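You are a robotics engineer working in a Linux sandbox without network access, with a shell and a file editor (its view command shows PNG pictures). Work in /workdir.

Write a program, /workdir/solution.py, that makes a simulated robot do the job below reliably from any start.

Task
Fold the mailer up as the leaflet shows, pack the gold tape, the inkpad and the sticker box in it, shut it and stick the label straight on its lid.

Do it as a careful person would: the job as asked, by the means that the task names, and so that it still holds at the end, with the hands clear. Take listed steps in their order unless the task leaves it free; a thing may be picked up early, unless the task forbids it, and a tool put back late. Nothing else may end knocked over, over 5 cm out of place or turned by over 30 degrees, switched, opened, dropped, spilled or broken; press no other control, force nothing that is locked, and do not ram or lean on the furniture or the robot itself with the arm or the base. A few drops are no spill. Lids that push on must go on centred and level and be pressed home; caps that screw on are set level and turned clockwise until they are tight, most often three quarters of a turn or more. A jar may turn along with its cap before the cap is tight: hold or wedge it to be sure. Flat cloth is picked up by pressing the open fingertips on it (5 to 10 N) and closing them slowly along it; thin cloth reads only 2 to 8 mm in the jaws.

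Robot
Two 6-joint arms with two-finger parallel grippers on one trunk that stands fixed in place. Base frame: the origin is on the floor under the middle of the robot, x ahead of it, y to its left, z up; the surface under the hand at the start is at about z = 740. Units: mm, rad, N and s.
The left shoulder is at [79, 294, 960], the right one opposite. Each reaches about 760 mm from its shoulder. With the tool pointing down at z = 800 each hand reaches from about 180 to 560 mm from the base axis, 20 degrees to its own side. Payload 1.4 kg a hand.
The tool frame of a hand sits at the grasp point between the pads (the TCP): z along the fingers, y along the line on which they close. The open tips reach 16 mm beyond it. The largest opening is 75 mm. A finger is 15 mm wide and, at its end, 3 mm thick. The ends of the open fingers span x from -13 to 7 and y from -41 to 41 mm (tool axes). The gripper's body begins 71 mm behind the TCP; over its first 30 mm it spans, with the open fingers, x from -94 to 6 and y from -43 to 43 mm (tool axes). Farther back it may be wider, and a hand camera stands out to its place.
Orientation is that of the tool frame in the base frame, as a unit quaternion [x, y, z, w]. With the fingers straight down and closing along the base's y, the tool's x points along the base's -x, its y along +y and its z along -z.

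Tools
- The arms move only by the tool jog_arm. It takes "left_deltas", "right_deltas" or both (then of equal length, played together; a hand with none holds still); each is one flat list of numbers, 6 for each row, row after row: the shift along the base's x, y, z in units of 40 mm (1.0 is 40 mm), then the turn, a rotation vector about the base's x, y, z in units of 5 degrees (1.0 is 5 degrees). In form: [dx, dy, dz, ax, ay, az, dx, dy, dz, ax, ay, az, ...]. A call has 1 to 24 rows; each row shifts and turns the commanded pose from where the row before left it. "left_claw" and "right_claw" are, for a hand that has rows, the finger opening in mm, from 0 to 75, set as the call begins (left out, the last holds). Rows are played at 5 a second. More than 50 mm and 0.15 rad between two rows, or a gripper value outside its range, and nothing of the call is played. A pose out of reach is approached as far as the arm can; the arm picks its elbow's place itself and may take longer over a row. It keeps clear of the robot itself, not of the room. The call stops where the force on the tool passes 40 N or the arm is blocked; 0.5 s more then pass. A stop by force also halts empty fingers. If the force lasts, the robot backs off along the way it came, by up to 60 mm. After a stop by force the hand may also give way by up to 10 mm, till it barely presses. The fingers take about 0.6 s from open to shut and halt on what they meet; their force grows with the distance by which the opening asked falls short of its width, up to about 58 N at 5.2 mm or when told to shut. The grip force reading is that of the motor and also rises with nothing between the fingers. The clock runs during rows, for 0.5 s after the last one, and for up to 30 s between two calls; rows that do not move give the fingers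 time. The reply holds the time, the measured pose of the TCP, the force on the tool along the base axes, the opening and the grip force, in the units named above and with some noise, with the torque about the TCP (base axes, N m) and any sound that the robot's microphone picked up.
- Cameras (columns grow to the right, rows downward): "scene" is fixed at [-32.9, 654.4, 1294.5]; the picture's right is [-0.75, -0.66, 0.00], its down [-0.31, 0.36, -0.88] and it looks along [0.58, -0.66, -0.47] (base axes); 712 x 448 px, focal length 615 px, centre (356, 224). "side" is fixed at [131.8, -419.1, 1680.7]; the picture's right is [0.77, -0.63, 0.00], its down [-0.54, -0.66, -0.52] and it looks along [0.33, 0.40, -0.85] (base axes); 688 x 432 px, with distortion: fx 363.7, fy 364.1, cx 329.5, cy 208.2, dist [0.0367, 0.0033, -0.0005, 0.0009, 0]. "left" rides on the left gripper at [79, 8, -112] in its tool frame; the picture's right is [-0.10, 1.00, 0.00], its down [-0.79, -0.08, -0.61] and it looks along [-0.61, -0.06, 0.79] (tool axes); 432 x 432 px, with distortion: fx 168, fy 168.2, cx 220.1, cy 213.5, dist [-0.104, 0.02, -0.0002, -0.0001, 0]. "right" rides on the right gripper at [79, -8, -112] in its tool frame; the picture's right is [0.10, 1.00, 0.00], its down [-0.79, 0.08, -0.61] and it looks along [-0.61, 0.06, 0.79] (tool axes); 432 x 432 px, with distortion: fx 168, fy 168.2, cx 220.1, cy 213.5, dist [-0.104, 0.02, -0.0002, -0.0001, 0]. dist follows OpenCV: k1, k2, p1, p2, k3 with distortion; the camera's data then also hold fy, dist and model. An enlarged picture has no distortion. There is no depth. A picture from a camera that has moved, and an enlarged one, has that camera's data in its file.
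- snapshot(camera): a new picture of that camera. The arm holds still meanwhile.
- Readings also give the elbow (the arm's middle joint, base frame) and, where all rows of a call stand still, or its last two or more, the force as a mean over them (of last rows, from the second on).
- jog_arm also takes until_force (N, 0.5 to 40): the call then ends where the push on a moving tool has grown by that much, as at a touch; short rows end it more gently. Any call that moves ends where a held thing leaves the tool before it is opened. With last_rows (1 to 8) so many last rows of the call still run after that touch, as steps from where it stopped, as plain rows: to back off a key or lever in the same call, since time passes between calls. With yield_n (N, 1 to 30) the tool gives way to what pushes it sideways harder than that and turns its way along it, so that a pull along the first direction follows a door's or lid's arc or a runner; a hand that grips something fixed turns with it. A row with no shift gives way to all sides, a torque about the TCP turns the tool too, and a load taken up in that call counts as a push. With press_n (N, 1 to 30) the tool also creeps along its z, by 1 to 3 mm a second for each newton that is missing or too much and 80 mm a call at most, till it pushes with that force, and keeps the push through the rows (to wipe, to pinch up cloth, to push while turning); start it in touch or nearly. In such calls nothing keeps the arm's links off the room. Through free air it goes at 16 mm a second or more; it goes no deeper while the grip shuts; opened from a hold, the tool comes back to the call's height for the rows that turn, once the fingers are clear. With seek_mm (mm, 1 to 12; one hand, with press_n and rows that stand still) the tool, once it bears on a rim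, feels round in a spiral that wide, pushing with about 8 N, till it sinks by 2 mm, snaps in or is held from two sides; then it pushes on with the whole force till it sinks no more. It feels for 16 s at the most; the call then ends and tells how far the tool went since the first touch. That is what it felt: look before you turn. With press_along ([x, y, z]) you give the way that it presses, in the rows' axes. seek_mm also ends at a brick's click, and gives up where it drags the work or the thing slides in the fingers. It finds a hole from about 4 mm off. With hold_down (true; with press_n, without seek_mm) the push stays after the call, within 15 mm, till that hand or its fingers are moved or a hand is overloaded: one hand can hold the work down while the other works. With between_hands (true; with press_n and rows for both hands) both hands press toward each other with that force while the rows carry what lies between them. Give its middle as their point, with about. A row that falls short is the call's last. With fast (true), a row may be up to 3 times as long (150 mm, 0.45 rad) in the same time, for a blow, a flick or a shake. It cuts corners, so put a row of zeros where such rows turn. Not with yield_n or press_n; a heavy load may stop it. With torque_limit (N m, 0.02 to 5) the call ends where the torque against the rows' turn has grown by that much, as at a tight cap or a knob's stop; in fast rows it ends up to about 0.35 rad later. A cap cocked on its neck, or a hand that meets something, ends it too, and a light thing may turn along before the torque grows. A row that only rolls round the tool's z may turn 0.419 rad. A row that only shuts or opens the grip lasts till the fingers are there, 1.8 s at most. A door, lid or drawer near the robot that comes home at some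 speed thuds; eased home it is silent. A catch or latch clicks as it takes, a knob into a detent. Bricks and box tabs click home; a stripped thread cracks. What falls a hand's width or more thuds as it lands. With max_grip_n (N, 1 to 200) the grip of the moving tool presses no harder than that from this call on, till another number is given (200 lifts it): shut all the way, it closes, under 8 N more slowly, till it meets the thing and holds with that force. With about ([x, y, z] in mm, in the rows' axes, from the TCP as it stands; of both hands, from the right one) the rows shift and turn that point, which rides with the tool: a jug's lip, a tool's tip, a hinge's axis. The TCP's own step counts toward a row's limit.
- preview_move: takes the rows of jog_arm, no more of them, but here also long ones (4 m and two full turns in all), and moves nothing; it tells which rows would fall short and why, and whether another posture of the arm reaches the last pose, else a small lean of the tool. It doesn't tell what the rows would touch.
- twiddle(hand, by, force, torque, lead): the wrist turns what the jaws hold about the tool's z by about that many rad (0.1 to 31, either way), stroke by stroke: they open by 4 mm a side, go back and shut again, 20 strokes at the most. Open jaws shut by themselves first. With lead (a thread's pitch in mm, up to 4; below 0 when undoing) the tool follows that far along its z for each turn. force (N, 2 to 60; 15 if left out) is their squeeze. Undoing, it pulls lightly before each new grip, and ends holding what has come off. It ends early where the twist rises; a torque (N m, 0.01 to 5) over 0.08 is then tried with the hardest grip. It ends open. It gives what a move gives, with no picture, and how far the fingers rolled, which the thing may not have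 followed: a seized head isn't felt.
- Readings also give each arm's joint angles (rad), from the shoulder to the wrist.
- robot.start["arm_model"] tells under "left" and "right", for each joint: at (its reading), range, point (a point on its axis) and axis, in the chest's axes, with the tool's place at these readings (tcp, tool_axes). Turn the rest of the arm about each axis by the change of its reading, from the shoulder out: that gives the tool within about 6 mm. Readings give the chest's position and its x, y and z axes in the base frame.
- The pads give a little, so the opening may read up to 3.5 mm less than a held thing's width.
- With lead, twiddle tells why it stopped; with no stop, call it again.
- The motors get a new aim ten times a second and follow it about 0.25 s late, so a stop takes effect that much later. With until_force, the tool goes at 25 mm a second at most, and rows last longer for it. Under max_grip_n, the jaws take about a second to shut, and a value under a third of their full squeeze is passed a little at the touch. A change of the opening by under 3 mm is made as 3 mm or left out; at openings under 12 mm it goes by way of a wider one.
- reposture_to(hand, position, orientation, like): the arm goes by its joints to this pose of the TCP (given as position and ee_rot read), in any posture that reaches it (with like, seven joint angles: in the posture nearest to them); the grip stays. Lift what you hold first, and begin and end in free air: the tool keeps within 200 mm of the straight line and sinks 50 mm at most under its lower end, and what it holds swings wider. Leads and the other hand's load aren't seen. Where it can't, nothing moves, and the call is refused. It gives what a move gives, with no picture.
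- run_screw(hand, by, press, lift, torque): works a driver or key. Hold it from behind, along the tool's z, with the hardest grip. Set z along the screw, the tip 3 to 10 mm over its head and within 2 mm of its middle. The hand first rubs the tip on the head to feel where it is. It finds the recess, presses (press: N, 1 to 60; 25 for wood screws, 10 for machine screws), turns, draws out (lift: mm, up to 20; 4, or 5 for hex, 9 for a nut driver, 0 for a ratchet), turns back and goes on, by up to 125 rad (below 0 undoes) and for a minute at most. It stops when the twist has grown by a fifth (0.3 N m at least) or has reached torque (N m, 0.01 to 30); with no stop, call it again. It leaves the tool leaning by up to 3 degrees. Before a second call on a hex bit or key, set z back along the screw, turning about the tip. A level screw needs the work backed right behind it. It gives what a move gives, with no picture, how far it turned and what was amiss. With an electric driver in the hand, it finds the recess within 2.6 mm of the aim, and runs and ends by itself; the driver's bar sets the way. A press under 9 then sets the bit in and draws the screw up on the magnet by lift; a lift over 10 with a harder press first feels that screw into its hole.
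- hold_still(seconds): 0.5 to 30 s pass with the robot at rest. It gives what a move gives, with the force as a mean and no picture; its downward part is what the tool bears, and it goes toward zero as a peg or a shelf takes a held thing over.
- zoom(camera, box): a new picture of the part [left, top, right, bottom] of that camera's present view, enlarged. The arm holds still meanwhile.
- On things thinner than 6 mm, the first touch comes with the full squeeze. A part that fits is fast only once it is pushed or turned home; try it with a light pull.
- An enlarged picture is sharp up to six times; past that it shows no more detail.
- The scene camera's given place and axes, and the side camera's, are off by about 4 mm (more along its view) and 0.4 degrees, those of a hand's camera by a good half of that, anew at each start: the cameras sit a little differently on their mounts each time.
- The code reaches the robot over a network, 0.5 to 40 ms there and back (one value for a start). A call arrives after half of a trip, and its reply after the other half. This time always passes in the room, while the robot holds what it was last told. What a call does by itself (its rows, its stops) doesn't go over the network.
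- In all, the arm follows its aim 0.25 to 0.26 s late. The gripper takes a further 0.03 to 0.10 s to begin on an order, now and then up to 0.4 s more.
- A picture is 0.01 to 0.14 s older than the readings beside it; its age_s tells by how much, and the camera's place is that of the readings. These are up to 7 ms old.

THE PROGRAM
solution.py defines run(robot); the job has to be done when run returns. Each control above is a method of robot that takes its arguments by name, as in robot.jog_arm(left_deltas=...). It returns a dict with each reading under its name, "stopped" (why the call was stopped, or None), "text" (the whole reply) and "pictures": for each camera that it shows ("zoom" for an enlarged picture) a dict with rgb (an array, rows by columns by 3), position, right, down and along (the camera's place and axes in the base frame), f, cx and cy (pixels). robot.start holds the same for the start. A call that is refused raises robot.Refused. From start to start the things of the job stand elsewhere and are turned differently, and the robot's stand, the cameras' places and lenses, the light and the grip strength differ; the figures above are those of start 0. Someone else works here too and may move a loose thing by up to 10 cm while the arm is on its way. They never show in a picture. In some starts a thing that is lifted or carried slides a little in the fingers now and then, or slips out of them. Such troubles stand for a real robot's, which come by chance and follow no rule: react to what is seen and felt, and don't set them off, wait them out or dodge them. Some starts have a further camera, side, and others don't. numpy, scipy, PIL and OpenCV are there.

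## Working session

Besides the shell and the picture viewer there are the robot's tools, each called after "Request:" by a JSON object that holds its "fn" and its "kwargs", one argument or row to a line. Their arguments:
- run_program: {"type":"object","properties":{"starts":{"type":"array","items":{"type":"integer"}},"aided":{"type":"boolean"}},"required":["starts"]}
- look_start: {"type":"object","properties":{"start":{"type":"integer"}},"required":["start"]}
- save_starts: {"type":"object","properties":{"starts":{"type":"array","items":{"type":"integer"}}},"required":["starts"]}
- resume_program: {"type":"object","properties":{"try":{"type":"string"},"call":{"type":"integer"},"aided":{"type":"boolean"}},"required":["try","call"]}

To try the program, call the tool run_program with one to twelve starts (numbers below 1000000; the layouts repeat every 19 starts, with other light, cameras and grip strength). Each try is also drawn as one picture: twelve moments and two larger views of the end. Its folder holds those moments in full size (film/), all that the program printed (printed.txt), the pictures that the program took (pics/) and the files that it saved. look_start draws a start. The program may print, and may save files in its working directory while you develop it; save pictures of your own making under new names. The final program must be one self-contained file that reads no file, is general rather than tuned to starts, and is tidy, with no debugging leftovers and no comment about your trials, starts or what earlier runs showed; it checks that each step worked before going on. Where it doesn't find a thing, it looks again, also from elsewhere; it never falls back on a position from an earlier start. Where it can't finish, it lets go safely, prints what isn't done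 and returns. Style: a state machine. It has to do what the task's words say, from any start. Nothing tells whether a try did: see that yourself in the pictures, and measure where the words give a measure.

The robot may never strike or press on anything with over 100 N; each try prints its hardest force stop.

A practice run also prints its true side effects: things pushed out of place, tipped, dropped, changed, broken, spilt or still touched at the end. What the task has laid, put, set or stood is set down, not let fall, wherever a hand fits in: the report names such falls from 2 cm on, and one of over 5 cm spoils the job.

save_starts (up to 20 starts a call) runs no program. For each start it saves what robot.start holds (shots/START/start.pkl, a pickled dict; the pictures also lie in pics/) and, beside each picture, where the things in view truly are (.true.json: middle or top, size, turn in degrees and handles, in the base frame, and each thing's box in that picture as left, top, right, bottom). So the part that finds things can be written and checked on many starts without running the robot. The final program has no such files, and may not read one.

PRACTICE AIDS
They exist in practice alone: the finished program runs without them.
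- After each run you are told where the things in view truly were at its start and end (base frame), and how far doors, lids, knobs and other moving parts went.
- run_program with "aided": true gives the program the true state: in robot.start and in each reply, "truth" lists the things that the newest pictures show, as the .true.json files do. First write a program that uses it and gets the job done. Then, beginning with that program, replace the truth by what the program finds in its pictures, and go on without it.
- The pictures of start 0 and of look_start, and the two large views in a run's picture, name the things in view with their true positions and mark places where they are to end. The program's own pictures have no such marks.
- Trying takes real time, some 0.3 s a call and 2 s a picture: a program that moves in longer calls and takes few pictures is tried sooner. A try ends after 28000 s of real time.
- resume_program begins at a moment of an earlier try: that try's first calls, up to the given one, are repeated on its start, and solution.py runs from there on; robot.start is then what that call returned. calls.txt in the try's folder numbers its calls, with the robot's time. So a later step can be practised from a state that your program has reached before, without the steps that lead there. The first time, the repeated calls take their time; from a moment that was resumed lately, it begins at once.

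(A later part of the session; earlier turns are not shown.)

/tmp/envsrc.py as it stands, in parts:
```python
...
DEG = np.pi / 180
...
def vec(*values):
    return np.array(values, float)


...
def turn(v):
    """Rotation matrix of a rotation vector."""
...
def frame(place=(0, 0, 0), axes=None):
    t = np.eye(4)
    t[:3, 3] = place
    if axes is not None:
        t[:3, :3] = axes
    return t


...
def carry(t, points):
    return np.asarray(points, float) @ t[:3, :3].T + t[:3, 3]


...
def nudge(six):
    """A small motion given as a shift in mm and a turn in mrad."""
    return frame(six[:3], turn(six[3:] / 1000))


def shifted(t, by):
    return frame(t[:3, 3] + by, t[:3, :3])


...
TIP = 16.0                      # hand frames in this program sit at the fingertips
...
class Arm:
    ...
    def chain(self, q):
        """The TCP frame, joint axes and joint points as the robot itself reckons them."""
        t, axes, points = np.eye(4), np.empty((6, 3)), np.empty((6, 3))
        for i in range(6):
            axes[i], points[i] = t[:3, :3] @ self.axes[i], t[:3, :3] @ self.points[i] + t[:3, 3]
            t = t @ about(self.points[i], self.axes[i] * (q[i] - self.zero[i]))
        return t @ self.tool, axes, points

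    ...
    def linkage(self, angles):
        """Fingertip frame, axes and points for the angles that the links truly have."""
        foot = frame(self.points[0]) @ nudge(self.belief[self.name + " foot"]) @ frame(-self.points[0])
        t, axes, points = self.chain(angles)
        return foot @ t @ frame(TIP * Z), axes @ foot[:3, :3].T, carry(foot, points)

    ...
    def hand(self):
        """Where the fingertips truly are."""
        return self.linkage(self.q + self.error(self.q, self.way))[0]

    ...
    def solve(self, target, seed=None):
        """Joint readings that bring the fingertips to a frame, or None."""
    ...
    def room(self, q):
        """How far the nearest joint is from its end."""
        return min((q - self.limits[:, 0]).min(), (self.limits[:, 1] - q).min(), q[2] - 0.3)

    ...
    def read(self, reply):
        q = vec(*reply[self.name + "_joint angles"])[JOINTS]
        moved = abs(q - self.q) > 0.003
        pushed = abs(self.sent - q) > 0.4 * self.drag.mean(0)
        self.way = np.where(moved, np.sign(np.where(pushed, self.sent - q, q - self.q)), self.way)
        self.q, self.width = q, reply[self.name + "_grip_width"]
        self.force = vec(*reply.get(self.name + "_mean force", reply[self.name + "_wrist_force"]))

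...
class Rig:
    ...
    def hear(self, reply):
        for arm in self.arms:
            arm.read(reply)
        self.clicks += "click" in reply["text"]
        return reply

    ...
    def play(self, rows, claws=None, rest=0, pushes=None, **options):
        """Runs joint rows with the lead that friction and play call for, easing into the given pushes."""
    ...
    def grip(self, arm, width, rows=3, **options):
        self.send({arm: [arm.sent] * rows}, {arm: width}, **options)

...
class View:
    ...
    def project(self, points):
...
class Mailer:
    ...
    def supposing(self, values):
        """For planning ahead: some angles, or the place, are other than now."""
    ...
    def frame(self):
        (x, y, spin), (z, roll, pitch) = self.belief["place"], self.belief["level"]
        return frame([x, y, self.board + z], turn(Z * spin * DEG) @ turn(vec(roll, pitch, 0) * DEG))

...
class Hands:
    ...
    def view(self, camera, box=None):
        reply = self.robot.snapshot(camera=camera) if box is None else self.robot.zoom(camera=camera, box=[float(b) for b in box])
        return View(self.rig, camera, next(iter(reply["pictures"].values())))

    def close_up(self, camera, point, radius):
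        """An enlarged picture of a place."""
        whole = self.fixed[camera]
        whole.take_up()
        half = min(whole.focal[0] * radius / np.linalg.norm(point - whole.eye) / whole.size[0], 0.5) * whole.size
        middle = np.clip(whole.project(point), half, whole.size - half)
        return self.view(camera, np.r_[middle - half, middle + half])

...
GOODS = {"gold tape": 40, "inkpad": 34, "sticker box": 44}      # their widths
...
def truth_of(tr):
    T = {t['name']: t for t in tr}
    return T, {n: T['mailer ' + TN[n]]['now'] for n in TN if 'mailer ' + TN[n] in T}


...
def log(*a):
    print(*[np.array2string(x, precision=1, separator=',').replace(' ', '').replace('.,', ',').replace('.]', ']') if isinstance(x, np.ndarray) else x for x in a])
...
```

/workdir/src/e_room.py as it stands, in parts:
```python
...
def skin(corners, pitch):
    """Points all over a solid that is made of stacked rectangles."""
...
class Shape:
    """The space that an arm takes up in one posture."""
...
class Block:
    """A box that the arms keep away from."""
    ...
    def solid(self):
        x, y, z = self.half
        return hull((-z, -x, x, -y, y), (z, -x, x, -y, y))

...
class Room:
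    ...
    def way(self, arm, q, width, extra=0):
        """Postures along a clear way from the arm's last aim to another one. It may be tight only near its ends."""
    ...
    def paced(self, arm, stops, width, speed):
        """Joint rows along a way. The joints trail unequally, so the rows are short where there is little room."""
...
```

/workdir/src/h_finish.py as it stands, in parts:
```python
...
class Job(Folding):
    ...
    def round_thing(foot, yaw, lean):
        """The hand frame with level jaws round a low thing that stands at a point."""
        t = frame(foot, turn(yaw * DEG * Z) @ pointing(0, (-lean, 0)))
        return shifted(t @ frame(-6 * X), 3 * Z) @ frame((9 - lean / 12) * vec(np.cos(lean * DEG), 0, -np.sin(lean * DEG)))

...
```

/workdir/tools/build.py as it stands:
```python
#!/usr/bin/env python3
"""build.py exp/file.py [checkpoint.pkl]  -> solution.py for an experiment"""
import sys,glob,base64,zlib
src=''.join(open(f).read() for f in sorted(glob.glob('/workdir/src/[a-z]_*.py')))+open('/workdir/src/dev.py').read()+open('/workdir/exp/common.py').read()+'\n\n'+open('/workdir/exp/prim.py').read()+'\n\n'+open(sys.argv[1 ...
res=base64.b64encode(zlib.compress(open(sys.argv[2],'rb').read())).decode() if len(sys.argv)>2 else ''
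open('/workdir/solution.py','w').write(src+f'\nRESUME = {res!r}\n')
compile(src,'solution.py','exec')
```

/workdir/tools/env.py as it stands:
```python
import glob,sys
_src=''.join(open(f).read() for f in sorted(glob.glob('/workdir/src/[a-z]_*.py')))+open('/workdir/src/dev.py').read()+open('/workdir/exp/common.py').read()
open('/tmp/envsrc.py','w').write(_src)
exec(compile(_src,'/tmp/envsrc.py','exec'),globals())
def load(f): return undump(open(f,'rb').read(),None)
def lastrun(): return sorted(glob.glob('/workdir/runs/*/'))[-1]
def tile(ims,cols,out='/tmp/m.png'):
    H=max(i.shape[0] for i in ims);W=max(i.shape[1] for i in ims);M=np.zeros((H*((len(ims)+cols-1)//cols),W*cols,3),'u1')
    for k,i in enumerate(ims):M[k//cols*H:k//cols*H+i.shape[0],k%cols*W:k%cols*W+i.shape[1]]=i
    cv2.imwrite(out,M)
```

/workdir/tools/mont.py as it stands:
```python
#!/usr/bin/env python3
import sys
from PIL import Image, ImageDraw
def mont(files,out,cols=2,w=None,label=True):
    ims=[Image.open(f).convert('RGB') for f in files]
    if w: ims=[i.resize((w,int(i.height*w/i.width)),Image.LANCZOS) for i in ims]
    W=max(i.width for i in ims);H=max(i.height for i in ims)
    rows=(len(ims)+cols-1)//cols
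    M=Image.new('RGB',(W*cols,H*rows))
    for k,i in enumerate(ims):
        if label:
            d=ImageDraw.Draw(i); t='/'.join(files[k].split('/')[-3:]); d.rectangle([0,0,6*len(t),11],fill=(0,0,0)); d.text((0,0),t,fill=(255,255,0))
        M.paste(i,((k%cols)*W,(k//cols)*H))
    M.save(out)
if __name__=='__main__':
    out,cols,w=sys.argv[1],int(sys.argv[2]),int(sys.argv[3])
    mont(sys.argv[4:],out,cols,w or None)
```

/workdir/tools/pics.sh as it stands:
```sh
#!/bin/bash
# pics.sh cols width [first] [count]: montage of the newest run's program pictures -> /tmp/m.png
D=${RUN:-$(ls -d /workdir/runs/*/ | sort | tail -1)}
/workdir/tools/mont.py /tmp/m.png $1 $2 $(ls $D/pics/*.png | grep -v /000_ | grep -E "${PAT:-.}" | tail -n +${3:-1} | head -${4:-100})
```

Request:
{"fn": "resume_program", "kwargs": {
  "try": "067_start3",
  "call": 250,
  "aided": true
}}

```text
start 3: the program ran to its end; ended at 450 s after 16 calls; force stops 0; side effects: swap board is still touched; picture: runs/068_start3/film.png
truly, at the start (base frame, mm): mailer middle [411.0, 23.0, 753.0], turned -89.0 degrees; gold tape middle [512.0, 368.0, 760.0], turned -58.0 degrees; mailer inside top [415.0, 23.0, 755.0], turned -89.0 degrees; inkpad middle [635.0, 299.0, 760.0], turned -61.0 degrees; sticker box middle [556.0, 181.0, 760.0], turned 89.0 degrees; label middle [520.0, -266.0, 827.0], turned -89.0 degrees; mailer right front ear middle [337.0, -88.0, 753.0], turned to -0.0 degrees (shut 90.0, open 0.0); mailer front wall middle [334.0, 21.0, 753.0], turned to 0.0 degrees (shut 90.0, open 0.0); mailer right outer wall middle [413.0, -94.0, 753.0], turned to 0.0 degrees (shut 90.0, open 0.0); mailer right wall top middle [413.0, -123.0, 753.0], turned to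 -0.0 degrees (shut 90.0, open 0.0); mailer right inner wall middle [414.0, -151.0, 753.0], turned to -0.0 degrees (shut 90.0, open 0.0); mailer left front ear middle [334.0, 131.0, 753.0], turned to -0.0 degrees (shut 90.0, open 0.0); mailer right back ear middle [488.0, -86.0, 753.0], turned to 0.0 degrees (shut 90.0, open 0.0); mailer back wall middle [488.0, 24.0, 753.0], turned to -0.0 degrees (shut 90.0, open 0.0); blue project board middle [484.0, 24.0, 746.0], turned -89.0 degrees; mailer left outer wall middle [409.0, 139.0, 753.0], turned to 0.0 degrees (shut 90.0, open 0.0)
truly, at the end (base frame, mm): mailer middle [405.0, 17.0, 753.0], turned -50.0 degrees; gold tape middle [512.0, 368.0, 760.0], turned -58.0 degrees; mailer inside top [408.0, 20.0, 755.0], turned -50.0 degrees; inkpad middle [635.0, 299.0, 760.0], turned -61.0 degrees; sticker box middle [556.0, 181.0, 760.0], turned 89.0 degrees; label middle [520.0, -266.0, 827.0], turned -89.0 degrees; label feeder middle [575.0, -265.0, 789.0], turned -89.0 degrees; mailer right front ear middle [439.0, -68.0, 777.0], turned to 89.4 degrees (shut 90.0, open 0.0); mailer right wall top middle [461.0, -50.0, 805.0], turned to 89.9 degrees (shut 90.0, open 0.0); mailer right outer wall middle [463.0, -52.0, 779.0], turned to 89.4 degrees (shut 90.0, open 0.0); mailer right inner wall middle [459.0, -47.0, 780.0], turned to 89.3 degrees (shut 90.0, open 0.0); mailer right lid wing middle [508.0, -24.0, 855.0], turned to 0.1 degrees (shut 90.0, open 0.0); mailer front wall middle [366.0, -15.0, 779.0], turned to 90.9 degrees (shut 90.0, open 0.0); mailer lid middle [445.0, 51.0, 854.0], turned to 0.2 degrees (shut 90.0, open 0.0); mailer tuck flap middle [445.0, 51.0, 926.0], turned to 0.0 degrees (shut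 90.0, open 0.0); blue project board middle [484.0, 24.0, 746.0], turned -89.0 degrees
truly, parts that move: mailer right front ear turns from 90 (shut) to 0 (open) degrees: -0 at the start, -0 to 96.7 on the way, 89.4 at the end; mailer front wall turns from 90 (shut) to 0 (open) degrees: 0 at the start, 0 to 91.2 on the way, 90.9 at the end; mailer right outer wall turns from 90 (shut) to 0 (open) degrees: 0 at the start, 0 to 90.6 on the way, 89.4 at the end; mailer right wall top turns from 90 (shut) to 0 (open) degrees: -0 at the start, -0 to 99.2 on the way, 89.9 at the end; mailer right inner wall turns from 90 (shut) to 0 (open) degrees: -0 at the start, -0 to 109.5 on the way, 89.3 at the end; mailer left front ear turns from 90 (shut) to 0 (open) degrees: -0 at the start, -0 to -0 on the way, -0 at the end; mailer right back ear turns from 90 (shut) to 0 (open) degrees: 0 at the start, 0 to 93.1 on the way, 89.4 at the end; mailer back wall turns from 90 (shut) to 0 (open) degrees: -0 at the start, -0 to 89.5 on the way, 89.5 at the end
place [405,20,40] 5.1
     r [-53,-53,32] miss [-1,-3,-1] F [-2,-2,1] w 35.8
     r [-52,-50,33] miss [-0,0,-0] F [-1,-2,1] w 2.6
     r [17,-127,34] miss [0,0,0] F [-3,-1,-0] w 2.6
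     r [17,-127,33] miss [-1,-1,-1] F [-3,-2,2] w 2.6
#265 saw 0.92  LT=85(74) RBE=89(93) RT=90(86) at [405,17,40] err [-2,0.8,-0]
   ! 266 stops so far: 1
   ! 266 stopped in row 15 (left hand): the arm was blocked (hand on something outside); the commanded pose is now the measured one
<run_path>.Trouble: a move was stopped: stopped in row 15 (left hand): the arm was blocked (hand on something outside); the commanded pose is now the measured one [('experiment', 2000), ('pack', 1758), ('reach', 1237), ('travel', 1168), ('play', 403), ('send', 359)]
```

```bash
cd /workdir && ls runs/068_start3/film | tail -4; tools/mont.py /tmp/m.png 2 600 $(ls runs/068_start3/film/*.png | tail -2) shots/3/pics/000_scene.png $(ls shots/3/pics/000_side.png); cat shots/3/pics/*.true.json | python3 -c "
import sys,re
t=sys.stdin.read()
i=t.find('swap board');print(re.sub(r'\s+',' ',t[i:i+400]))"
```

```text
08_450s.png
09_450s.png
10_450s.png
11_450s.png
```

View /tmp/m.png

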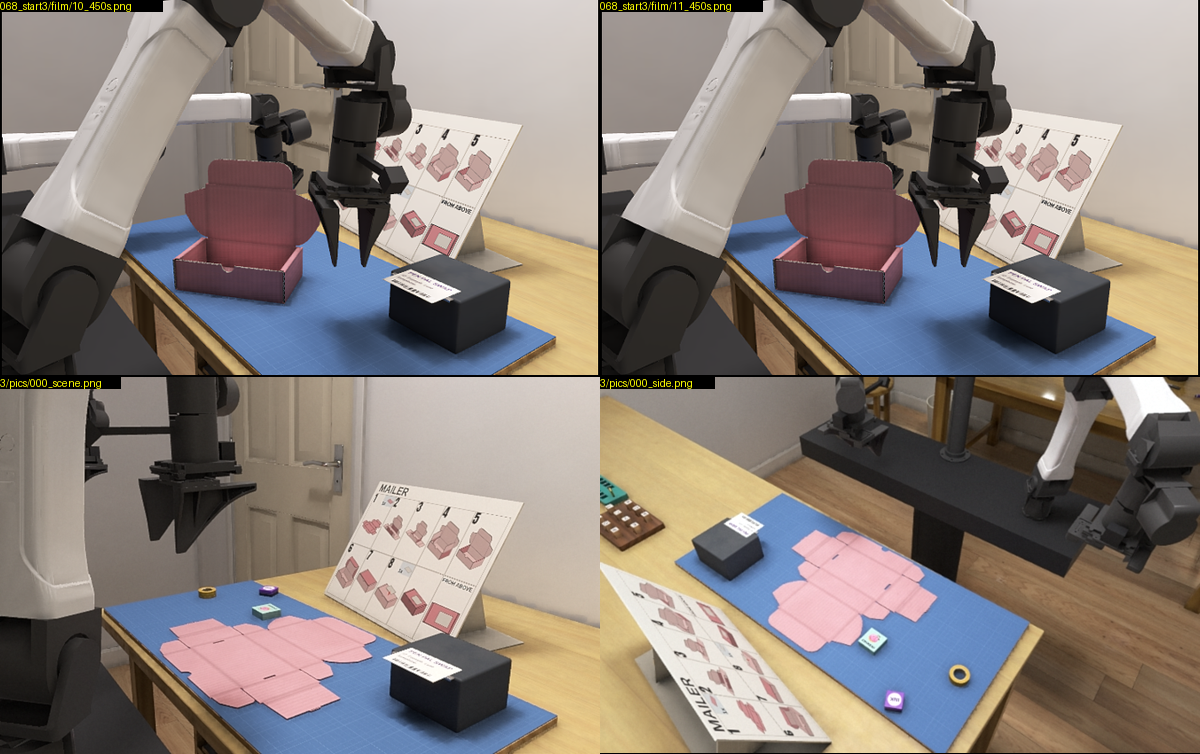

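```bash
cd /workdir && tail -3 runs/068_start3/calls.txt | cut -c1-600; python3 -c "
import cv2
i=cv2.imread('/workdir/runs/068_start3/film.png');print(i.shape);cv2.imwrite('/tmp/m.png',i[int(i.shape[0]*.6):])"; cat > exp/e3.py <<'E'
def experiment(s, rig, L, R):
    print(s.robot.start['text'][:900]); rig.hear(s.robot.start); log(L.hand(), L.q); s.view('left'); s.view('side')
E
tools/build.py exp/e3.py runs/067_start3/ck_right_rolled.pkl
```

```text
264 445.4 s zoom
265 445.5 s snapshot
266 450.1 s jog_arm
(1000, 1280, 3)
```

View /tmp/m.png

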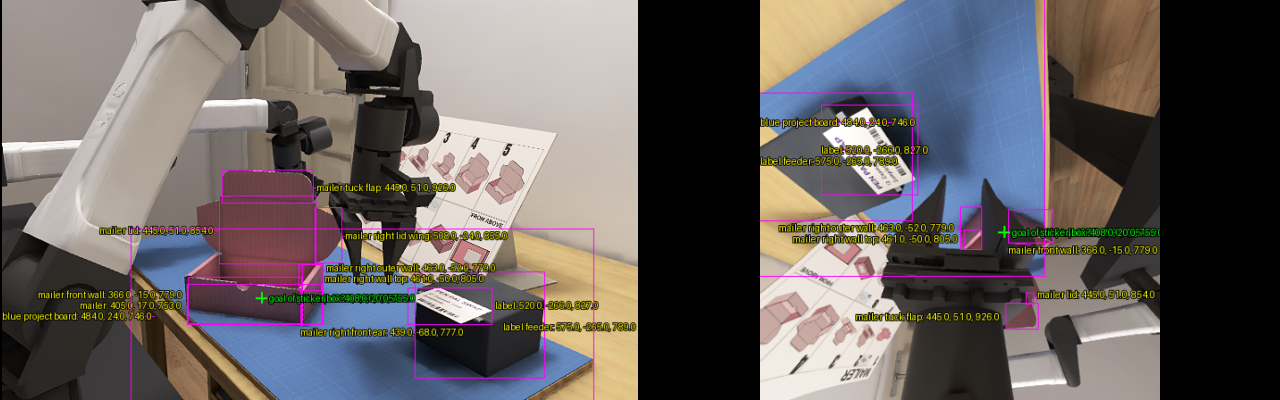

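Request:
{"fn": "resume_program", "kwargs": {
  "try": "068_start3",
  "call": 266
}}

```text
start 3: the program ran to its end; ended at 450 s after 2 calls; force stops 0; side effects: swap board is still touched; picture: runs/069_start3/film.png
truly, at the start (base frame, mm): mailer middle [411.0, 23.0, 753.0], turned -89.0 degrees; gold tape middle [512.0, 368.0, 760.0], turned -58.0 degrees; mailer inside top [415.0, 23.0, 755.0], turned -89.0 degrees; inkpad middle [635.0, 299.0, 760.0], turned -61.0 degrees; sticker box middle [556.0, 181.0, 760.0], turned 89.0 degrees; label middle [520.0, -266.0, 827.0], turned -89.0 degrees; mailer right front ear middle [337.0, -88.0, 753.0], turned to -0.0 degrees (shut 90.0, open 0.0); mailer front wall middle [334.0, 21.0, 753.0], turned to 0.0 degrees (shut 90.0, open 0.0); mailer right outer wall middle [413.0, -94.0, 753.0], turned to 0.0 degrees (shut 90.0, open 0.0); mailer right wall top middle [413.0, -123.0, 753.0], turned to -0.0 degrees (shut 90.0, open 0.0); mailer right inner wall middle [414.0, -151.0, 753.0], turned to -0.0 degrees (shut 90.0, open 0.0); mailer left front ear middle [334.0, 131.0, 753.0], turned to -0.0 degrees (shut 90.0, open 0.0); mailer right back ear middle [488.0, -86.0, 753.0], turned to 0.0 degrees (shut 90.0, open 0.0); mailer back wall middle [488.0, 24.0, 753.0], turned to -0.0 degrees (shut 90.0, open 0.0); blue project board middle [484.0, 24.0, 746.0], turned -89.0 degrees; mailer left outer wall middle [409.0, 139.0, 753.0], turned to 0.0 degrees (shut 90.0, open 0.0)
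truly, at the end (base frame, mm): mailer middle [405.0, 17.0, 753.0], turned -50.0 degrees; gold tape middle [512.0, 368.0, 760.0], turned -58.0 degrees; inkpad middle [635.0, 299.0, 760.0], turned -61.0 degrees; sticker box middle [556.0, 181.0, 760.0], turned 89.0 degrees; label middle [520.0, -266.0, 827.0], turned -89.0 degrees; label feeder middle [575.0, -265.0, 789.0], turned -89.0 degrees; mailer right front ear middle [439.0, -68.0, 777.0], turned to 89.4 degrees (shut 90.0, open 0.0); mailer right wall top middle [461.0, -50.0, 805.0], turned to 89.9 degrees (shut 90.0, open 0.0); mailer right outer wall middle [463.0, -52.0, 779.0], turned to 89.4 degrees (shut 90.0, open 0.0); mailer right lid wing middle [508.0, -24.0, 855.0], turned to 0.1 degrees (shut 90.0, open 0.0); mailer front wall middle [366.0, -15.0, 779.0], turned to 90.9 degrees (shut 90.0, open 0.0); mailer lid middle [445.0, 51.0, 854.0], turned to 0.2 degrees (shut 90.0, open 0.0); mailer tuck flap middle [445.0, 51.0, 926.0], turned to 0.0 degrees (shut 90.0, open 0.0); blue project board middle [484.0, 24.0, 746.0], turned -89.0 degrees; mailer back wall middle [444.0, 51.0, 779.0], turned to 89.5 degrees (shut 90.0, open 0.0); mailer left lid wing middle [382.0, 126.0, 855.0], turned to -0.8 degrees (shut 90.0, open 0.0)
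truly, parts that move: mailer right front ear turns from 90 (shut) to 0 (open) degrees: -0 at the start, -0 to 89.4 on the way, 89.4 at the end; mailer front wall turns from 90 (shut) to 0 (open) degrees: 0 at the start, 0 to 91 on the way, 90.9 at the end; mailer right outer wall turns from 90 (shut) to 0 (open) degrees: 0 at the start, 0 to 89.4 on the way, 89.4 at the end; mailer right wall top turns from 90 (shut) to 0 (open) degrees: -0 at the start, -0 to 89.9 on the way, 89.9 at the end; mailer right inner wall turns from 90 (shut) to 0 (open) degrees: -0 at the start, -0 to 89.3 on the way, 89.3 at the end; mailer left front ear turns from 90 (shut) to 0 (open) degrees: -0 at the start, -0 to -0 on the way, -0 at the end; mailer right back ear turns from 90 (shut) to 0 (open) degrees: 0 at the start, 0 to 0 on the way, 0 at the end; mailer back wall turns from 90 (shut) to 0 (open) degrees: -0 at the start, -0 to 89.5 on the way, 89.5 at the end
time: 450.1
left_position: [679.2, 276.7, 862.7]
left_ee_rot: [-0.26, 0.906, 0.081, 0.322]
left_wrist_force: [-7.4, 1.3, 2.9]
left_ft_torque: [-0.08, -0.04, -0.01]
left_grip_width: 61.6
left_grasp_force: 0.5
left_joint angles: [0.101, 1.26, 0.0, 0.386, 0.918, 1.948, 0.548]
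left_elbow: [330.0, 272.0, 1041.3]
right_position: [433.9, -223.3, 876.7]
right_ee_rot: [-0.523, 0.851, 0.043, -0.025]
right_wrist_force: [0.7, 0.8, -0.4]
right_ft_torque: [-0.02, -0.01, 0.0]
right_grip_width: 35.6
right_grasp_force: 0.1
right_joint angles: [0.258, 0.656, 0.0, 1.367, 1.192, 1.503, -0.846]
right_elbow: [234.8, -254.3, 1168.9]
left joints allow a turn about the tool's z of: [0.0, -1.396]
chest position: [0.0, 0.1, 960.1]
chest axes: [[1.0, 0.0, 0.0001], [0.0, 1.0, 0.0], [-0.0001, 0.0, 1.0]]
stops so far: 1
stopped in row 15 (left hand): the arm was blocked (hand on something outside); the commanded pose 
[[-0.7,-0.5,0.5,687.2],
[-0.4,0.9,0.3,283.9],
[-0.6,0,-0.8,836],
[0,0,0,1]] [0.1,1.3,0.4,0.9,1.9,0.5]
```

```bash
cd /workdir && tools/pics.sh 2 620
```

```text
(no output)
```

View /tmp/m.png

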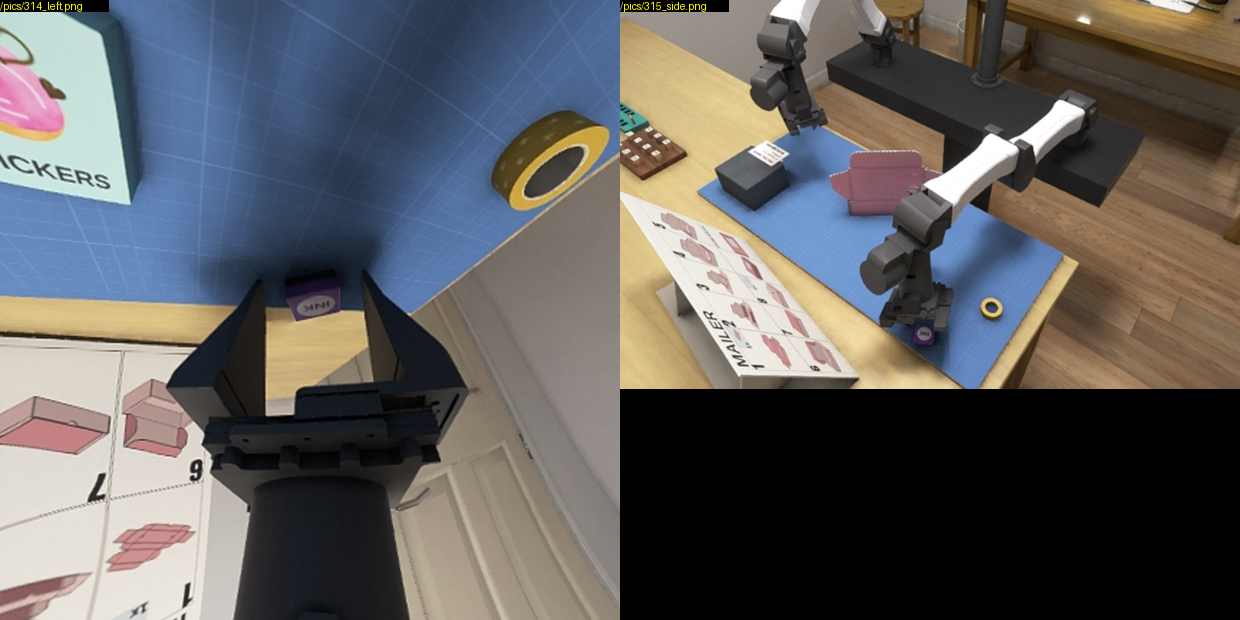

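```bash
cd /workdir && cat runs/069_start3/pics/314_left.json | tr -d ' \n' | cut -c1-400; echo; cat > /tmp/a.py <<'E'
exec(open('/workdir/tools/env.py').read())
s=load('/workdir/runs/067_start3/ck_right_rolled.pkl')[0]
for a in s.rig.arms: a.__dict__.setdefault('cargo',[])
L=s.left; np.set_printoptions(precision=3)
q=vec(0.101, 1.26, 0.386, 0.918, 1.948, 0.548)
print((L.chain(q)[0]@frame(TIP*Z)@L.mount)[:3,3], L.load(q), L.q, L.hand()[:3,3])
t=shifted(s.round_thing(vec(635,299,752),29,24),28*Z); g=L.solve(t); print(g, L.chain(g)[0][:3,3], (L.chain(g)[0]@frame(TIP*Z)@L.mount)[:3,3], L.load(g)); print(L.limits)
E
python3 /tmp/a.py; tail -4 runs/069_start3/calls.txt
```

```text
{"position":[561.9,213.9,899.5],"right":[-0.4566,0.8888,0.0398],"down":[0.2259,0.0725,0.9714],"along":[0.8606,0.4525,-0.2339],"f":168.0,"cx":220.1,"cy":213.5,"fy":168.2,"dist":[-0.104,0.02,-0.0002,-0.0001,0],"model":"radial","age_s":0.112}

[562.676 214.296 899.995] [ 0.    14.143  5.85   0.749 -0.182 -0.001] [ 0.131  0.241  1.749  0.979  1.569 -0.337] [391.994 270.862 909.448]
[0.044 1.064 0.931 0.697 1.81  0.526] [629.483 293.    808.821] [518.172 237.948 867.802] [ 0.    13.292  5.678  0.593 -0.116 -0.002]
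[[-2.583  3.019]
 [-1.536  2.059]
 [ 0.035  3.054]
 [-1.536  1.536]
 [ 0.035  3.107]
 [-2.059  2.059]]
265 445.5 s snapshot
266 450.1 s jog_arm
267 450.1 s snapshot
268 450.2 s snapshot
```

```bash
cd /workdir && cat >> /tmp/a.py <<'E'
im=cv2.resize(cv2.imread('/workdir/runs/069_start3/pics/315_side.png'),None,fx=2,fy=2,interpolation=cv2.INTER_CUBIC)
v=s.fixed['side']
for qq,c in ((q,(0,255,0)),(g,(0,0,255))):
    S=Shape(L,qq,62)
    for p in v.project(np.vstack([S.balls,S.skin[::9]])): cv2.circle(im,tuple((2*p).round().astype(int).tolist()),2,c,-1)
cv2.imwrite('/tmp/m.png',im[150:,400:1150])
E
python3 /tmp/a.py >/dev/null
```

```text
(no output)
```

View /tmp/m.png

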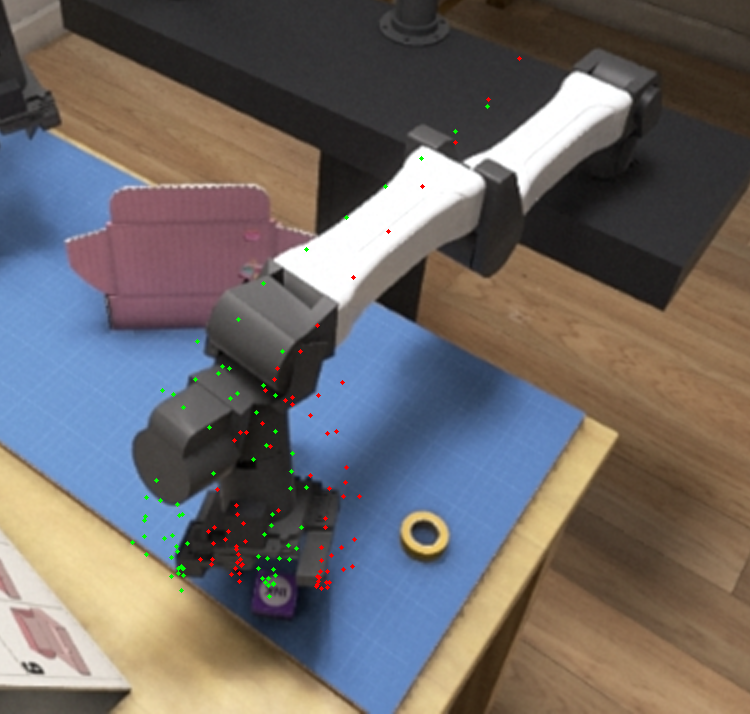

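```bash
cd /workdir && cat >> /tmp/a.py <<'E'
from scipy.optimize import least_squares
c=s.fixed['left']
def res(a):
    h,ax,j=L.linkage(a); c.frame=h@L.mount@nudge(s.belief['left lens']); c.eye=c.frame[:3,3]
    r=[c.project(vec(635,299,768))-vec(315,302)*432/620, c.project(vec(512,368,768))-vec(557,168)*432/620]
    r+=[v.project(j[2])-vec(855,345)/2, v.project(carry(h,[-44,0,-188])+88*ax[4])-vec(560,615)/2, v.project(j[3])-vec(675,485)/2]
    return np.concatenate(r)
o=least_squares(res,q); print('true',o.x,'read',q,'res',o.fun.round(), L.linkage(o.x)[0][:3,3])
print(v.project(L.points[1])*2-[400,150])
with s.mailer.supposing({'place':vec(403,18,40)}):
    s.room.blocks['inkpad']=Block(frame([635,299,760],turn(-61*DEG*Z)),(34,34,16),2);s.room.blocks['sb']=Block(frame([556,181,760],turn(89*DEG*Z)),(44,44,16),2)
    w=s.room.way(L,g,62); print(np.array(w)); r=s.room.paced(L,w,62,220); print(len(r)); print(np.array([np.r_[x,L.linkage(x)[0][:3,3].round()] for x in r[::3]]))
E
python3 /tmp/a.py | tail -n +9
```

```text
true [0.082 1.397 0.359 1.215 1.839 0.571] read [0.101 1.26  0.386 0.918 1.948 0.548] res [ 7. -6. -4.  0.  5. -1. -1.  8. -8.  7.] [625.426 284.075 769.422]
[634.155  95.619]
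[[ 0.071  0.238  1.839  0.987  1.499 -0.381]
 [ 0.044  1.064  0.931  0.697  1.81   0.526]]
12
[[  0.071   0.238   1.839   0.987   1.499  -0.381 387.    283.    893.   ]
 [  0.062   0.512   1.538   0.891   1.602  -0.08  486.    286.    876.   ]
 [  0.053   0.791   1.231   0.793   1.707   0.226 580.    291.    844.   ]
 [  0.047   0.974   1.029   0.729   1.776   0.427 636.    296.    818.   ]]
```

```bash
cd /workdir && cat > exp/e3.py <<'E'
def experiment(s, rig, L, R):
    rig.hear(s.robot.start); np.set_printoptions(precision=3)
    g=L.solve(shifted(s.round_thing(vec(635,299,752),29,24),28*Z)); a=L.aim.copy()
    print(L.sent, L.q)
    for k in range(1,7):
        rig.play({L:list(np.linspace(L.aim,a+(g-a)*k/6,4))},None,2)
        v=s.view('left'); T=truth_of(s.robot.truth)[0]
        print(k,L.sent,L.q,L.force,(L.chain(L.q)[0]-L.chain(L.sent)[0])[:3,3].round(),[(v.project(T[n]['centre'])-vec(*T[n]['box']).reshape(2,2).mean(0)).round() for n in GOODS if n in T])
E
tools/build.py exp/e3.py runs/067_start3/ck_right_rolled.pkl; grep '!' runs/06[2-7]_start3/printed.txt | cut -c1-220
```

```text
runs/062_start3/printed.txt:   ! 232 the right forearm leant on something, up to 10 N
runs/062_start3/printed.txt:   ! 232 stops so far: 1
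runs/062_start3/printed.txt:   ! 232 stopped in row 3 (right hand): the arm was blocked (forearm on something outside); the commanded pose is now the measured one
runs/067_start3/printed.txt:   ! 218 stopped in row 4 (right hand): the held thing left the tool; the commanded pose is now the measured one
runs/067_start3/printed.txt:   ! 232 heard: click
```

Request:
{"fn": "resume_program", "kwargs": {
  "try": "068_start3",
  "call": 265,
  "aided": true
}}

```text
start 3: the program ran to its end; ended at 447 s after 2 calls; force stops 0; side effects: none; picture: runs/070_start3/film.png
truly, at the start (base frame, mm): mailer middle [411.0, 23.0, 753.0], turned -89.0 degrees; gold tape middle [512.0, 368.0, 760.0], turned -58.0 degrees; mailer inside top [415.0, 23.0, 755.0], turned -89.0 degrees; inkpad middle [635.0, 299.0, 760.0], turned -61.0 degrees; sticker box middle [556.0, 181.0, 760.0], turned 89.0 degrees; label middle [520.0, -266.0, 827.0], turned -89.0 degrees; mailer right front ear middle [337.0, -88.0, 753.0], turned to -0.0 degrees (shut 90.0, open 0.0); mailer front wall middle [334.0, 21.0, 753.0], turned to 0.0 degrees (shut 90.0, open 0.0); mailer right outer wall middle [413.0, -94.0, 753.0], turned to 0.0 degrees (shut 90.0, open 0.0); mailer right wall top middle [413.0, -123.0, 753.0], turned to -0.0 degrees (shut 90.0, open 0.0); mailer right inner wall middle [414.0, -151.0, 753.0], turned to -0.0 degrees (shut 90.0, open 0.0); mailer left front ear middle [334.0, 131.0, 753.0], turned to -0.0 degrees (shut 90.0, open 0.0); mailer right back ear middle [488.0, -86.0, 753.0], turned to 0.0 degrees (shut 90.0, open 0.0); mailer back wall middle [488.0, 24.0, 753.0], turned to -0.0 degrees (shut 90.0, open 0.0); blue project board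 middle [484.0, 24.0, 746.0], turned -89.0 degrees; mailer left outer wall middle [409.0, 139.0, 753.0], turned to 0.0 degrees (shut 90.0, open 0.0)
truly, at the end (base frame, mm): mailer middle [405.0, 17.0, 753.0], turned -50.0 degrees; gold tape middle [512.0, 368.0, 760.0], turned -58.0 degrees; inkpad middle [635.0, 299.0, 760.0], turned -61.0 degrees; sticker box middle [556.0, 181.0, 760.0], turned 89.0 degrees; label middle [520.0, -266.0, 827.0], turned -89.0 degrees; mailer left lid wing middle [382.0, 126.0, 855.0], turned to -0.8 degrees (shut 90.0, open 0.0); label feeder middle [575.0, -265.0, 789.0], turned -89.0 degrees; mailer right front ear middle [439.0, -68.0, 777.0], turned to 89.4 degrees (shut 90.0, open 0.0); mailer right wall top middle [461.0, -50.0, 805.0], turned to 89.9 degrees (shut 90.0, open 0.0); mailer right outer wall middle [463.0, -52.0, 779.0], turned to 89.4 degrees (shut 90.0, open 0.0); mailer right inner wall middle [459.0, -47.0, 780.0], turned to 89.3 degrees (shut 90.0, open 0.0); mailer right lid wing middle [508.0, -24.0, 855.0], turned to 0.1 degrees (shut 90.0, open 0.0); mailer tuck flap middle [445.0, 51.0, 926.0], turned to 0.0 degrees (shut 90.0, open 0.0); mailer lid middle [445.0, 51.0, 854.0], turned to 0.2 degrees (shut 90.0, open 0.0); mailer left wall top middle [349.0, 85.0, 805.0], turned to 85.2 degrees (shut 90.0, open 0.0); mailer front wall middle [366.0, -15.0, 779.0], turned to 91.0 degrees (shut 90.0, open 0.0)
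truly, parts that move: mailer right front ear turns from 90 (shut) to 0 (open) degrees: -0 at the start, -0 to 89.4 on the way, 89.4 at the end; mailer front wall turns from 90 (shut) to 0 (open) degrees: 0 at the start, 0 to 91 on the way, 91 at the end; mailer right outer wall turns from 90 (shut) to 0 (open) degrees: 0 at the start, 0 to 89.4 on the way, 89.4 at the end; mailer right wall top turns from 90 (shut) to 0 (open) degrees: -0 at the start, -0 to 89.9 on the way, 89.9 at the end; mailer right inner wall turns from 90 (shut) to 0 (open) degrees: -0 at the start, -0 to 89.3 on the way, 89.3 at the end; mailer left front ear turns from 90 (shut) to 0 (open) degrees: -0 at the start, -0 to -0 on the way, -0 at the end; mailer right back ear turns from 90 (shut) to 0 (open) degrees: 0 at the start, 0 to 0 on the way, 0 at the end; mailer back wall turns from 90 (shut) to 0 (open) degrees: -0 at the start, -0 to 89.5 on the way, 89.5 at the end
[ 0.06   0.267  1.818  1.002  1.513 -0.366] [ 0.131  0.243  1.745  0.979  1.569 -0.335]
KeyError: 'box' [('experiment', 2004)]
```

```bash
cd /workdir && python3 -c "
import json
d=json.load(open('shots/3/pics/000_side.true.json')); d=d if isinstance(d,list) else d['things']; print([t for t in d if t['name']=='inkpad'])"
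```

```text
[{'name': 'inkpad', 'centre': [635.0, 299.0, 760.0], 'size': [34.0, 34.0, 16.0], 'yaw': -61.0, 'tilt': 0, 'foot_top_z': [752.0, 768.0], 'box': [326, 360, 349, 386]}]
```

```bash
cd /workdir && cat > exp/e3.py <<'E'
def experiment(s, rig, L, R):
    rig.hear(s.robot.start); np.set_printoptions(precision=3)
    L.sent=L.q.copy(); L.aim=L.q.copy()
    a=L.aim.copy()
    for k,(x,lean) in enumerate(((540,24),(590,24),(635,24),(670,24),(690,33),(720,36),(740,43))):
        g=L.solve(shifted(s.round_thing(vec(60+(x-60)*.94,300+(x-60)*.34,752),15,lean),45*Z))
        if g is None: print('no',x); continue
        rig.play({L:list(np.linspace(L.aim,g,10))},None,2)
        v=s.view('left'); T=truth_of(s.robot.truth)[0]
        if not k: print(T.get('inkpad'))
        print(k,L.sent,L.q-L.sent,L.force,(L.chain(L.q)[0]-L.chain(L.sent)[0])[:3,3].round())
        v=s.close_up('side',L.hand()[:3,3],200); im=v.rgb.astype('u1')[:,:,::-1].copy(); S=Shape(L,L.q,L.width)
        for p in v.project(np.vstack([S.balls,S.skin[::5]])): cv2.circle(im,tuple(p.round().astype(int).tolist()),1,(0,255,0),-1)
        cv2.imwrite(f'o{k}.png',im)
E
tools/build.py exp/e3.py runs/067_start3/ck_right_rolled.pkl
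```

```text
(no output)
```

Request:
{"fn": "resume_program", "kwargs": {
  "try": "068_start3",
  "call": 265,
  "aided": true
}}

```text
start 3: the program ran to its end; ended at 457 s after 10 calls; force stops 0; side effects: none; picture: runs/071_start3/film.png
truly, at the start (base frame, mm): mailer middle [411.0, 23.0, 753.0], turned -89.0 degrees; gold tape middle [512.0, 368.0, 760.0], turned -58.0 degrees; mailer inside top [415.0, 23.0, 755.0], turned -89.0 degrees; inkpad middle [635.0, 299.0, 760.0], turned -61.0 degrees; sticker box middle [556.0, 181.0, 760.0], turned 89.0 degrees; label middle [520.0, -266.0, 827.0], turned -89.0 degrees; mailer right front ear middle [337.0, -88.0, 753.0], turned to -0.0 degrees (shut 90.0, open 0.0); mailer front wall middle [334.0, 21.0, 753.0], turned to 0.0 degrees (shut 90.0, open 0.0); mailer right outer wall middle [413.0, -94.0, 753.0], turned to 0.0 degrees (shut 90.0, open 0.0); mailer right wall top middle [413.0, -123.0, 753.0], turned to -0.0 degrees (shut 90.0, open 0.0); mailer right inner wall middle [414.0, -151.0, 753.0], turned to -0.0 degrees (shut 90.0, open 0.0); mailer left front ear middle [334.0, 131.0, 753.0], turned to -0.0 degrees (shut 90.0, open 0.0); mailer right back ear middle [488.0, -86.0, 753.0], turned to 0.0 degrees (shut 90.0, open 0.0); mailer back wall middle [488.0, 24.0, 753.0], turned to -0.0 degrees (shut 90.0, open 0.0); blue project board middle [484.0, 24.0, 746.0], turned -89.0 degrees; mailer left outer wall middle [409.0, 139.0, 753.0], turned to 0.0 degrees (shut 90.0, open 0.0)
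truly, at the end (base frame, mm): mailer middle [405.0, 17.0, 753.0], turned -50.0 degrees; gold tape middle [512.0, 368.0, 760.0], turned -58.0 degrees; inkpad middle [635.0, 299.0, 760.0], turned -61.0 degrees; sticker box middle [556.0, 181.0, 760.0], turned 89.0 degrees; label middle [520.0, -266.0, 827.0], turned -89.0 degrees; label feeder middle [575.0, -265.0, 789.0], turned -89.0 degrees; mailer right front ear middle [439.0, -68.0, 777.0], turned to 89.4 degrees (shut 90.0, open 0.0); mailer right wall top middle [461.0, -50.0, 805.0], turned to 89.9 degrees (shut 90.0, open 0.0); mailer right outer wall middle [463.0, -52.0, 779.0], turned to 89.4 degrees (shut 90.0, open 0.0); mailer right lid wing middle [508.0, -24.0, 855.0], turned to 0.1 degrees (shut 90.0, open 0.0); mailer front wall middle [366.0, -15.0, 779.0], turned to 91.0 degrees (shut 90.0, open 0.0); mailer lid middle [445.0, 51.0, 854.0], turned to 0.2 degrees (shut 90.0, open 0.0); mailer tuck flap middle [445.0, 51.0, 926.0], turned to 0.0 degrees (shut 90.0, open 0.0); blue project board middle [484.0, 24.0, 746.0], turned -89.0 degrees; mailer back wall middle [444.0, 51.0, 779.0], turned to 89.5 degrees (shut 90.0, open 0.0); mailer left wall top middle [349.0, 85.0, 805.0], turned to 85.2 degrees (shut 90.0, open 0.0)
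truly, parts that move: mailer right front ear turns from 90 (shut) to 0 (open) degrees: -0 at the start, -0 to 89.4 on the way, 89.4 at the end; mailer front wall turns from 90 (shut) to 0 (open) degrees: 0 at the start, 0 to 91 on the way, 91 at the end; mailer right outer wall turns from 90 (shut) to 0 (open) degrees: 0 at the start, 0 to 89.4 on the way, 89.4 at the end; mailer right wall top turns from 90 (shut) to 0 (open) degrees: -0 at the start, -0 to 89.9 on the way, 89.9 at the end; mailer right inner wall turns from 90 (shut) to 0 (open) degrees: -0 at the start, -0 to 89.3 on the way, 89.3 at the end; mailer left front ear turns from 90 (shut) to 0 (open) degrees: -0 at the start, -0 to -0 on the way, -0 at the end; mailer right back ear turns from 90 (shut) to 0 (open) degrees: 0 at the start, 0 to 0 on the way, 0 at the end; mailer back wall turns from 90 (shut) to 0 (open) degrees: -0 at the start, -0 to 89.5 on the way, 89.5 at the end
{'name': 'inkpad', 'centre': [635.0, 299.0, 760.0], 'size': [34.0, 34.0, 16.0], 'yaw': -61.0, 'tilt': 0, 'foot_top_z': [752.0, 768.0]}
0 [-0.374  0.656  1.648  0.333  1.544 -0.066] [-0.005 -0.005 -0.006  0.046  0.015 -0.009] [-3.   -0.98  0.2 ] [-9.  2.  1.]
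1 [-0.347  0.836  1.333  0.5    1.575 -0.063] [-0.014 -0.01  -0.005  0.01  -0.011 -0.005] [-4.24 -1.53 -0.03] [-1.  6.  6.]
2 [-0.345  1.038  0.956  0.672  1.577 -0.062] [-0.015 -0.001 -0.029  0.026 -0.011 -0.006] [-5.72 -1.47  0.02] [-0.  7.  8.]
   ! 260 stops so far: 1
   ! 260 stopped in row 11 (left hand): the arm was blocked; the commanded pose is now the measured one
<run_path>.Trouble: a move was stopped: stopped in row 11 (left hand): the arm was blocked; the commanded pose is now the measured one [('experiment', 2004), ('play', 403), ('send', 359)]
```

```bash
cd /workdir && tools/mont.py /tmp/m.png 2 600 runs/071_start3/o1.png runs/071_start3/o2.png $(ls runs/071_start3/film/*.png | tail -1) $(ls runs/068_start3/film/*.png | tail -1); python3 - <<'E'
import pickle
st=pickle.load(open('/workdir/shots/3/start.pkl','rb'));print(st['arm_model']['left'])
E
```

```text
{'at': [-0.74805, 0.08604, 0.0, 1.71182, 1.35315, 1.58581, -0.73339], 'range': [[-2.58309, 3.01942], [-1.53589, 2.05949], [0.0, 0.0], [0.03491, 3.05433], [-1.53589, 1.53589], [0.03491, 3.10669], [-2.05949, 2.05949]], 'point': [[60.0, 300.0, -40.9], [74.7, 313.6, 0.0], [74.7, 313.6, 0.0], [91.3, 329.0, 263.0], [276.2, 500.6, 266.3], [304.6, 527.0, 191.9], [275.1, 500.3, 157.0]], 'axis': [[0.0, 0.0, -1.0], [-0.6802, 0.733, 0.0], [0.0, 0.0, 0.0], [-0.6802, 0.733, 0.0], [-0.6802, 0.733, 0.0], [0.733, 0.6802, -0.0094], [0.0171, -0.0046, 0.9998]], 'slides': [False, False, False, False, False, False, False], 'tcp': [228.8, 500.3, 26.8], 'tool_axes': [[-0.9998, -0.0146, 0.0171], [-0.0145, 0.9999, 0.0049], [-0.0171, 0.0046, -0.9998]]}
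```

View /tmp/m.png

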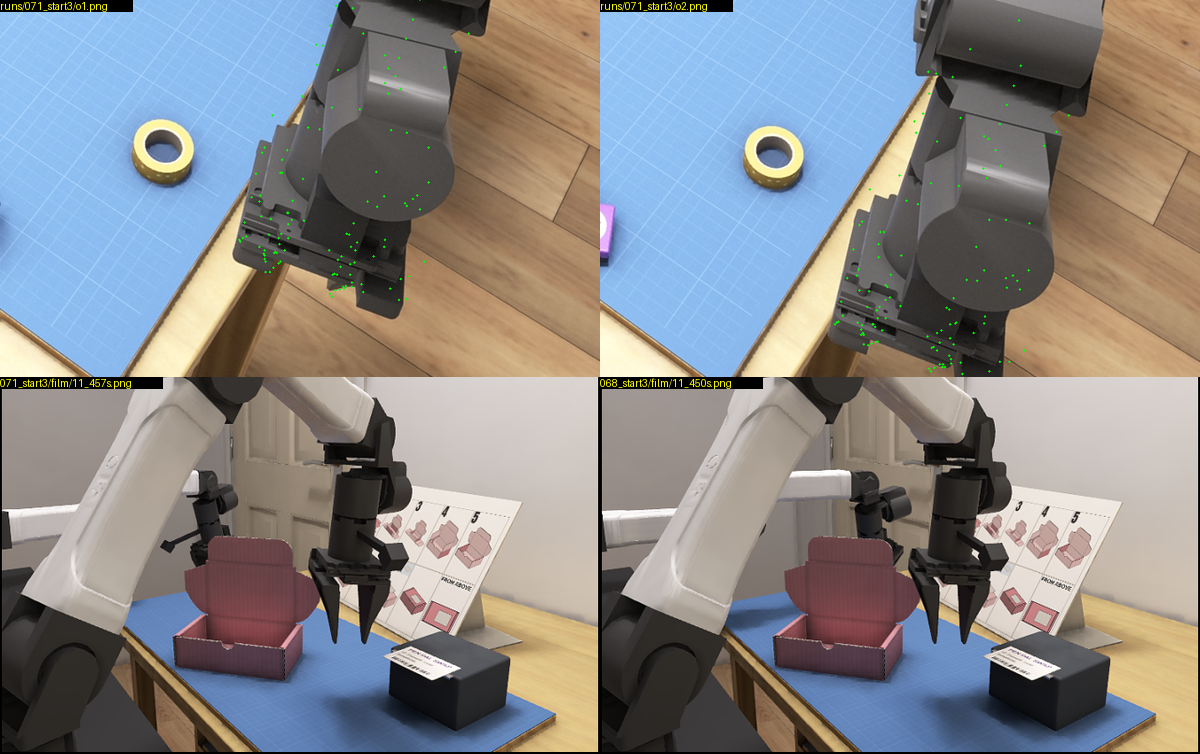

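```bash
cd /workdir && cat > exp/e3.py <<'E'
def experiment(s, rig, L, R):
    rig.hear(s.robot.start); np.set_printoptions(precision=3)
    L.sent=L.q.copy(); L.aim=L.q.copy(); rig.grip(L,75)
    Q=[q for q in (L.solve(shifted(s.round_thing(vec(635,299,752),0,lean),50*Z)) for lean in np.arange(10,40,.25)) if q is not None]
    for k,e in enumerate((1.2,1.0,.9,.82,.76,.7,.65,.6,.55,.5)):
        g=min(Q,key=lambda q:abs(q[2]-e))
        rig.play({L:list(np.linspace(L.aim,g,5 if k else 14))},None,5)
        v=s.close_up('left',vec(635,299,768),60); r,gg,b=np.moveaxis(np.log(v.rgb+8),-1,0); m=((r-gg>.15)&(b-gg>.4)).astype('u1')
        n,lab,st,_=cv2.connectedComponentsWithStats(m); x,y,w,h=st[1+st[1:,4].argmax(),:4]
        B=Block(frame([635,299,760],turn(-61*DEG*Z)),(34,34,16),2); p=v.project(carry(B.frame,B.solid()[1]))
        print(k,L.q[2],L.q-L.sent,L.force,'err mm',((vec(x,y,x+w,y+h)-np.r_[p.min(0),p.max(0)])*np.linalg.norm(v.eye-B.frame[:3,3])/v.focal[0]).round(1))
E
tools/build.py exp/e3.py runs/067_start3/ck_right_rolled.pkl
```

```text
(no output)
```

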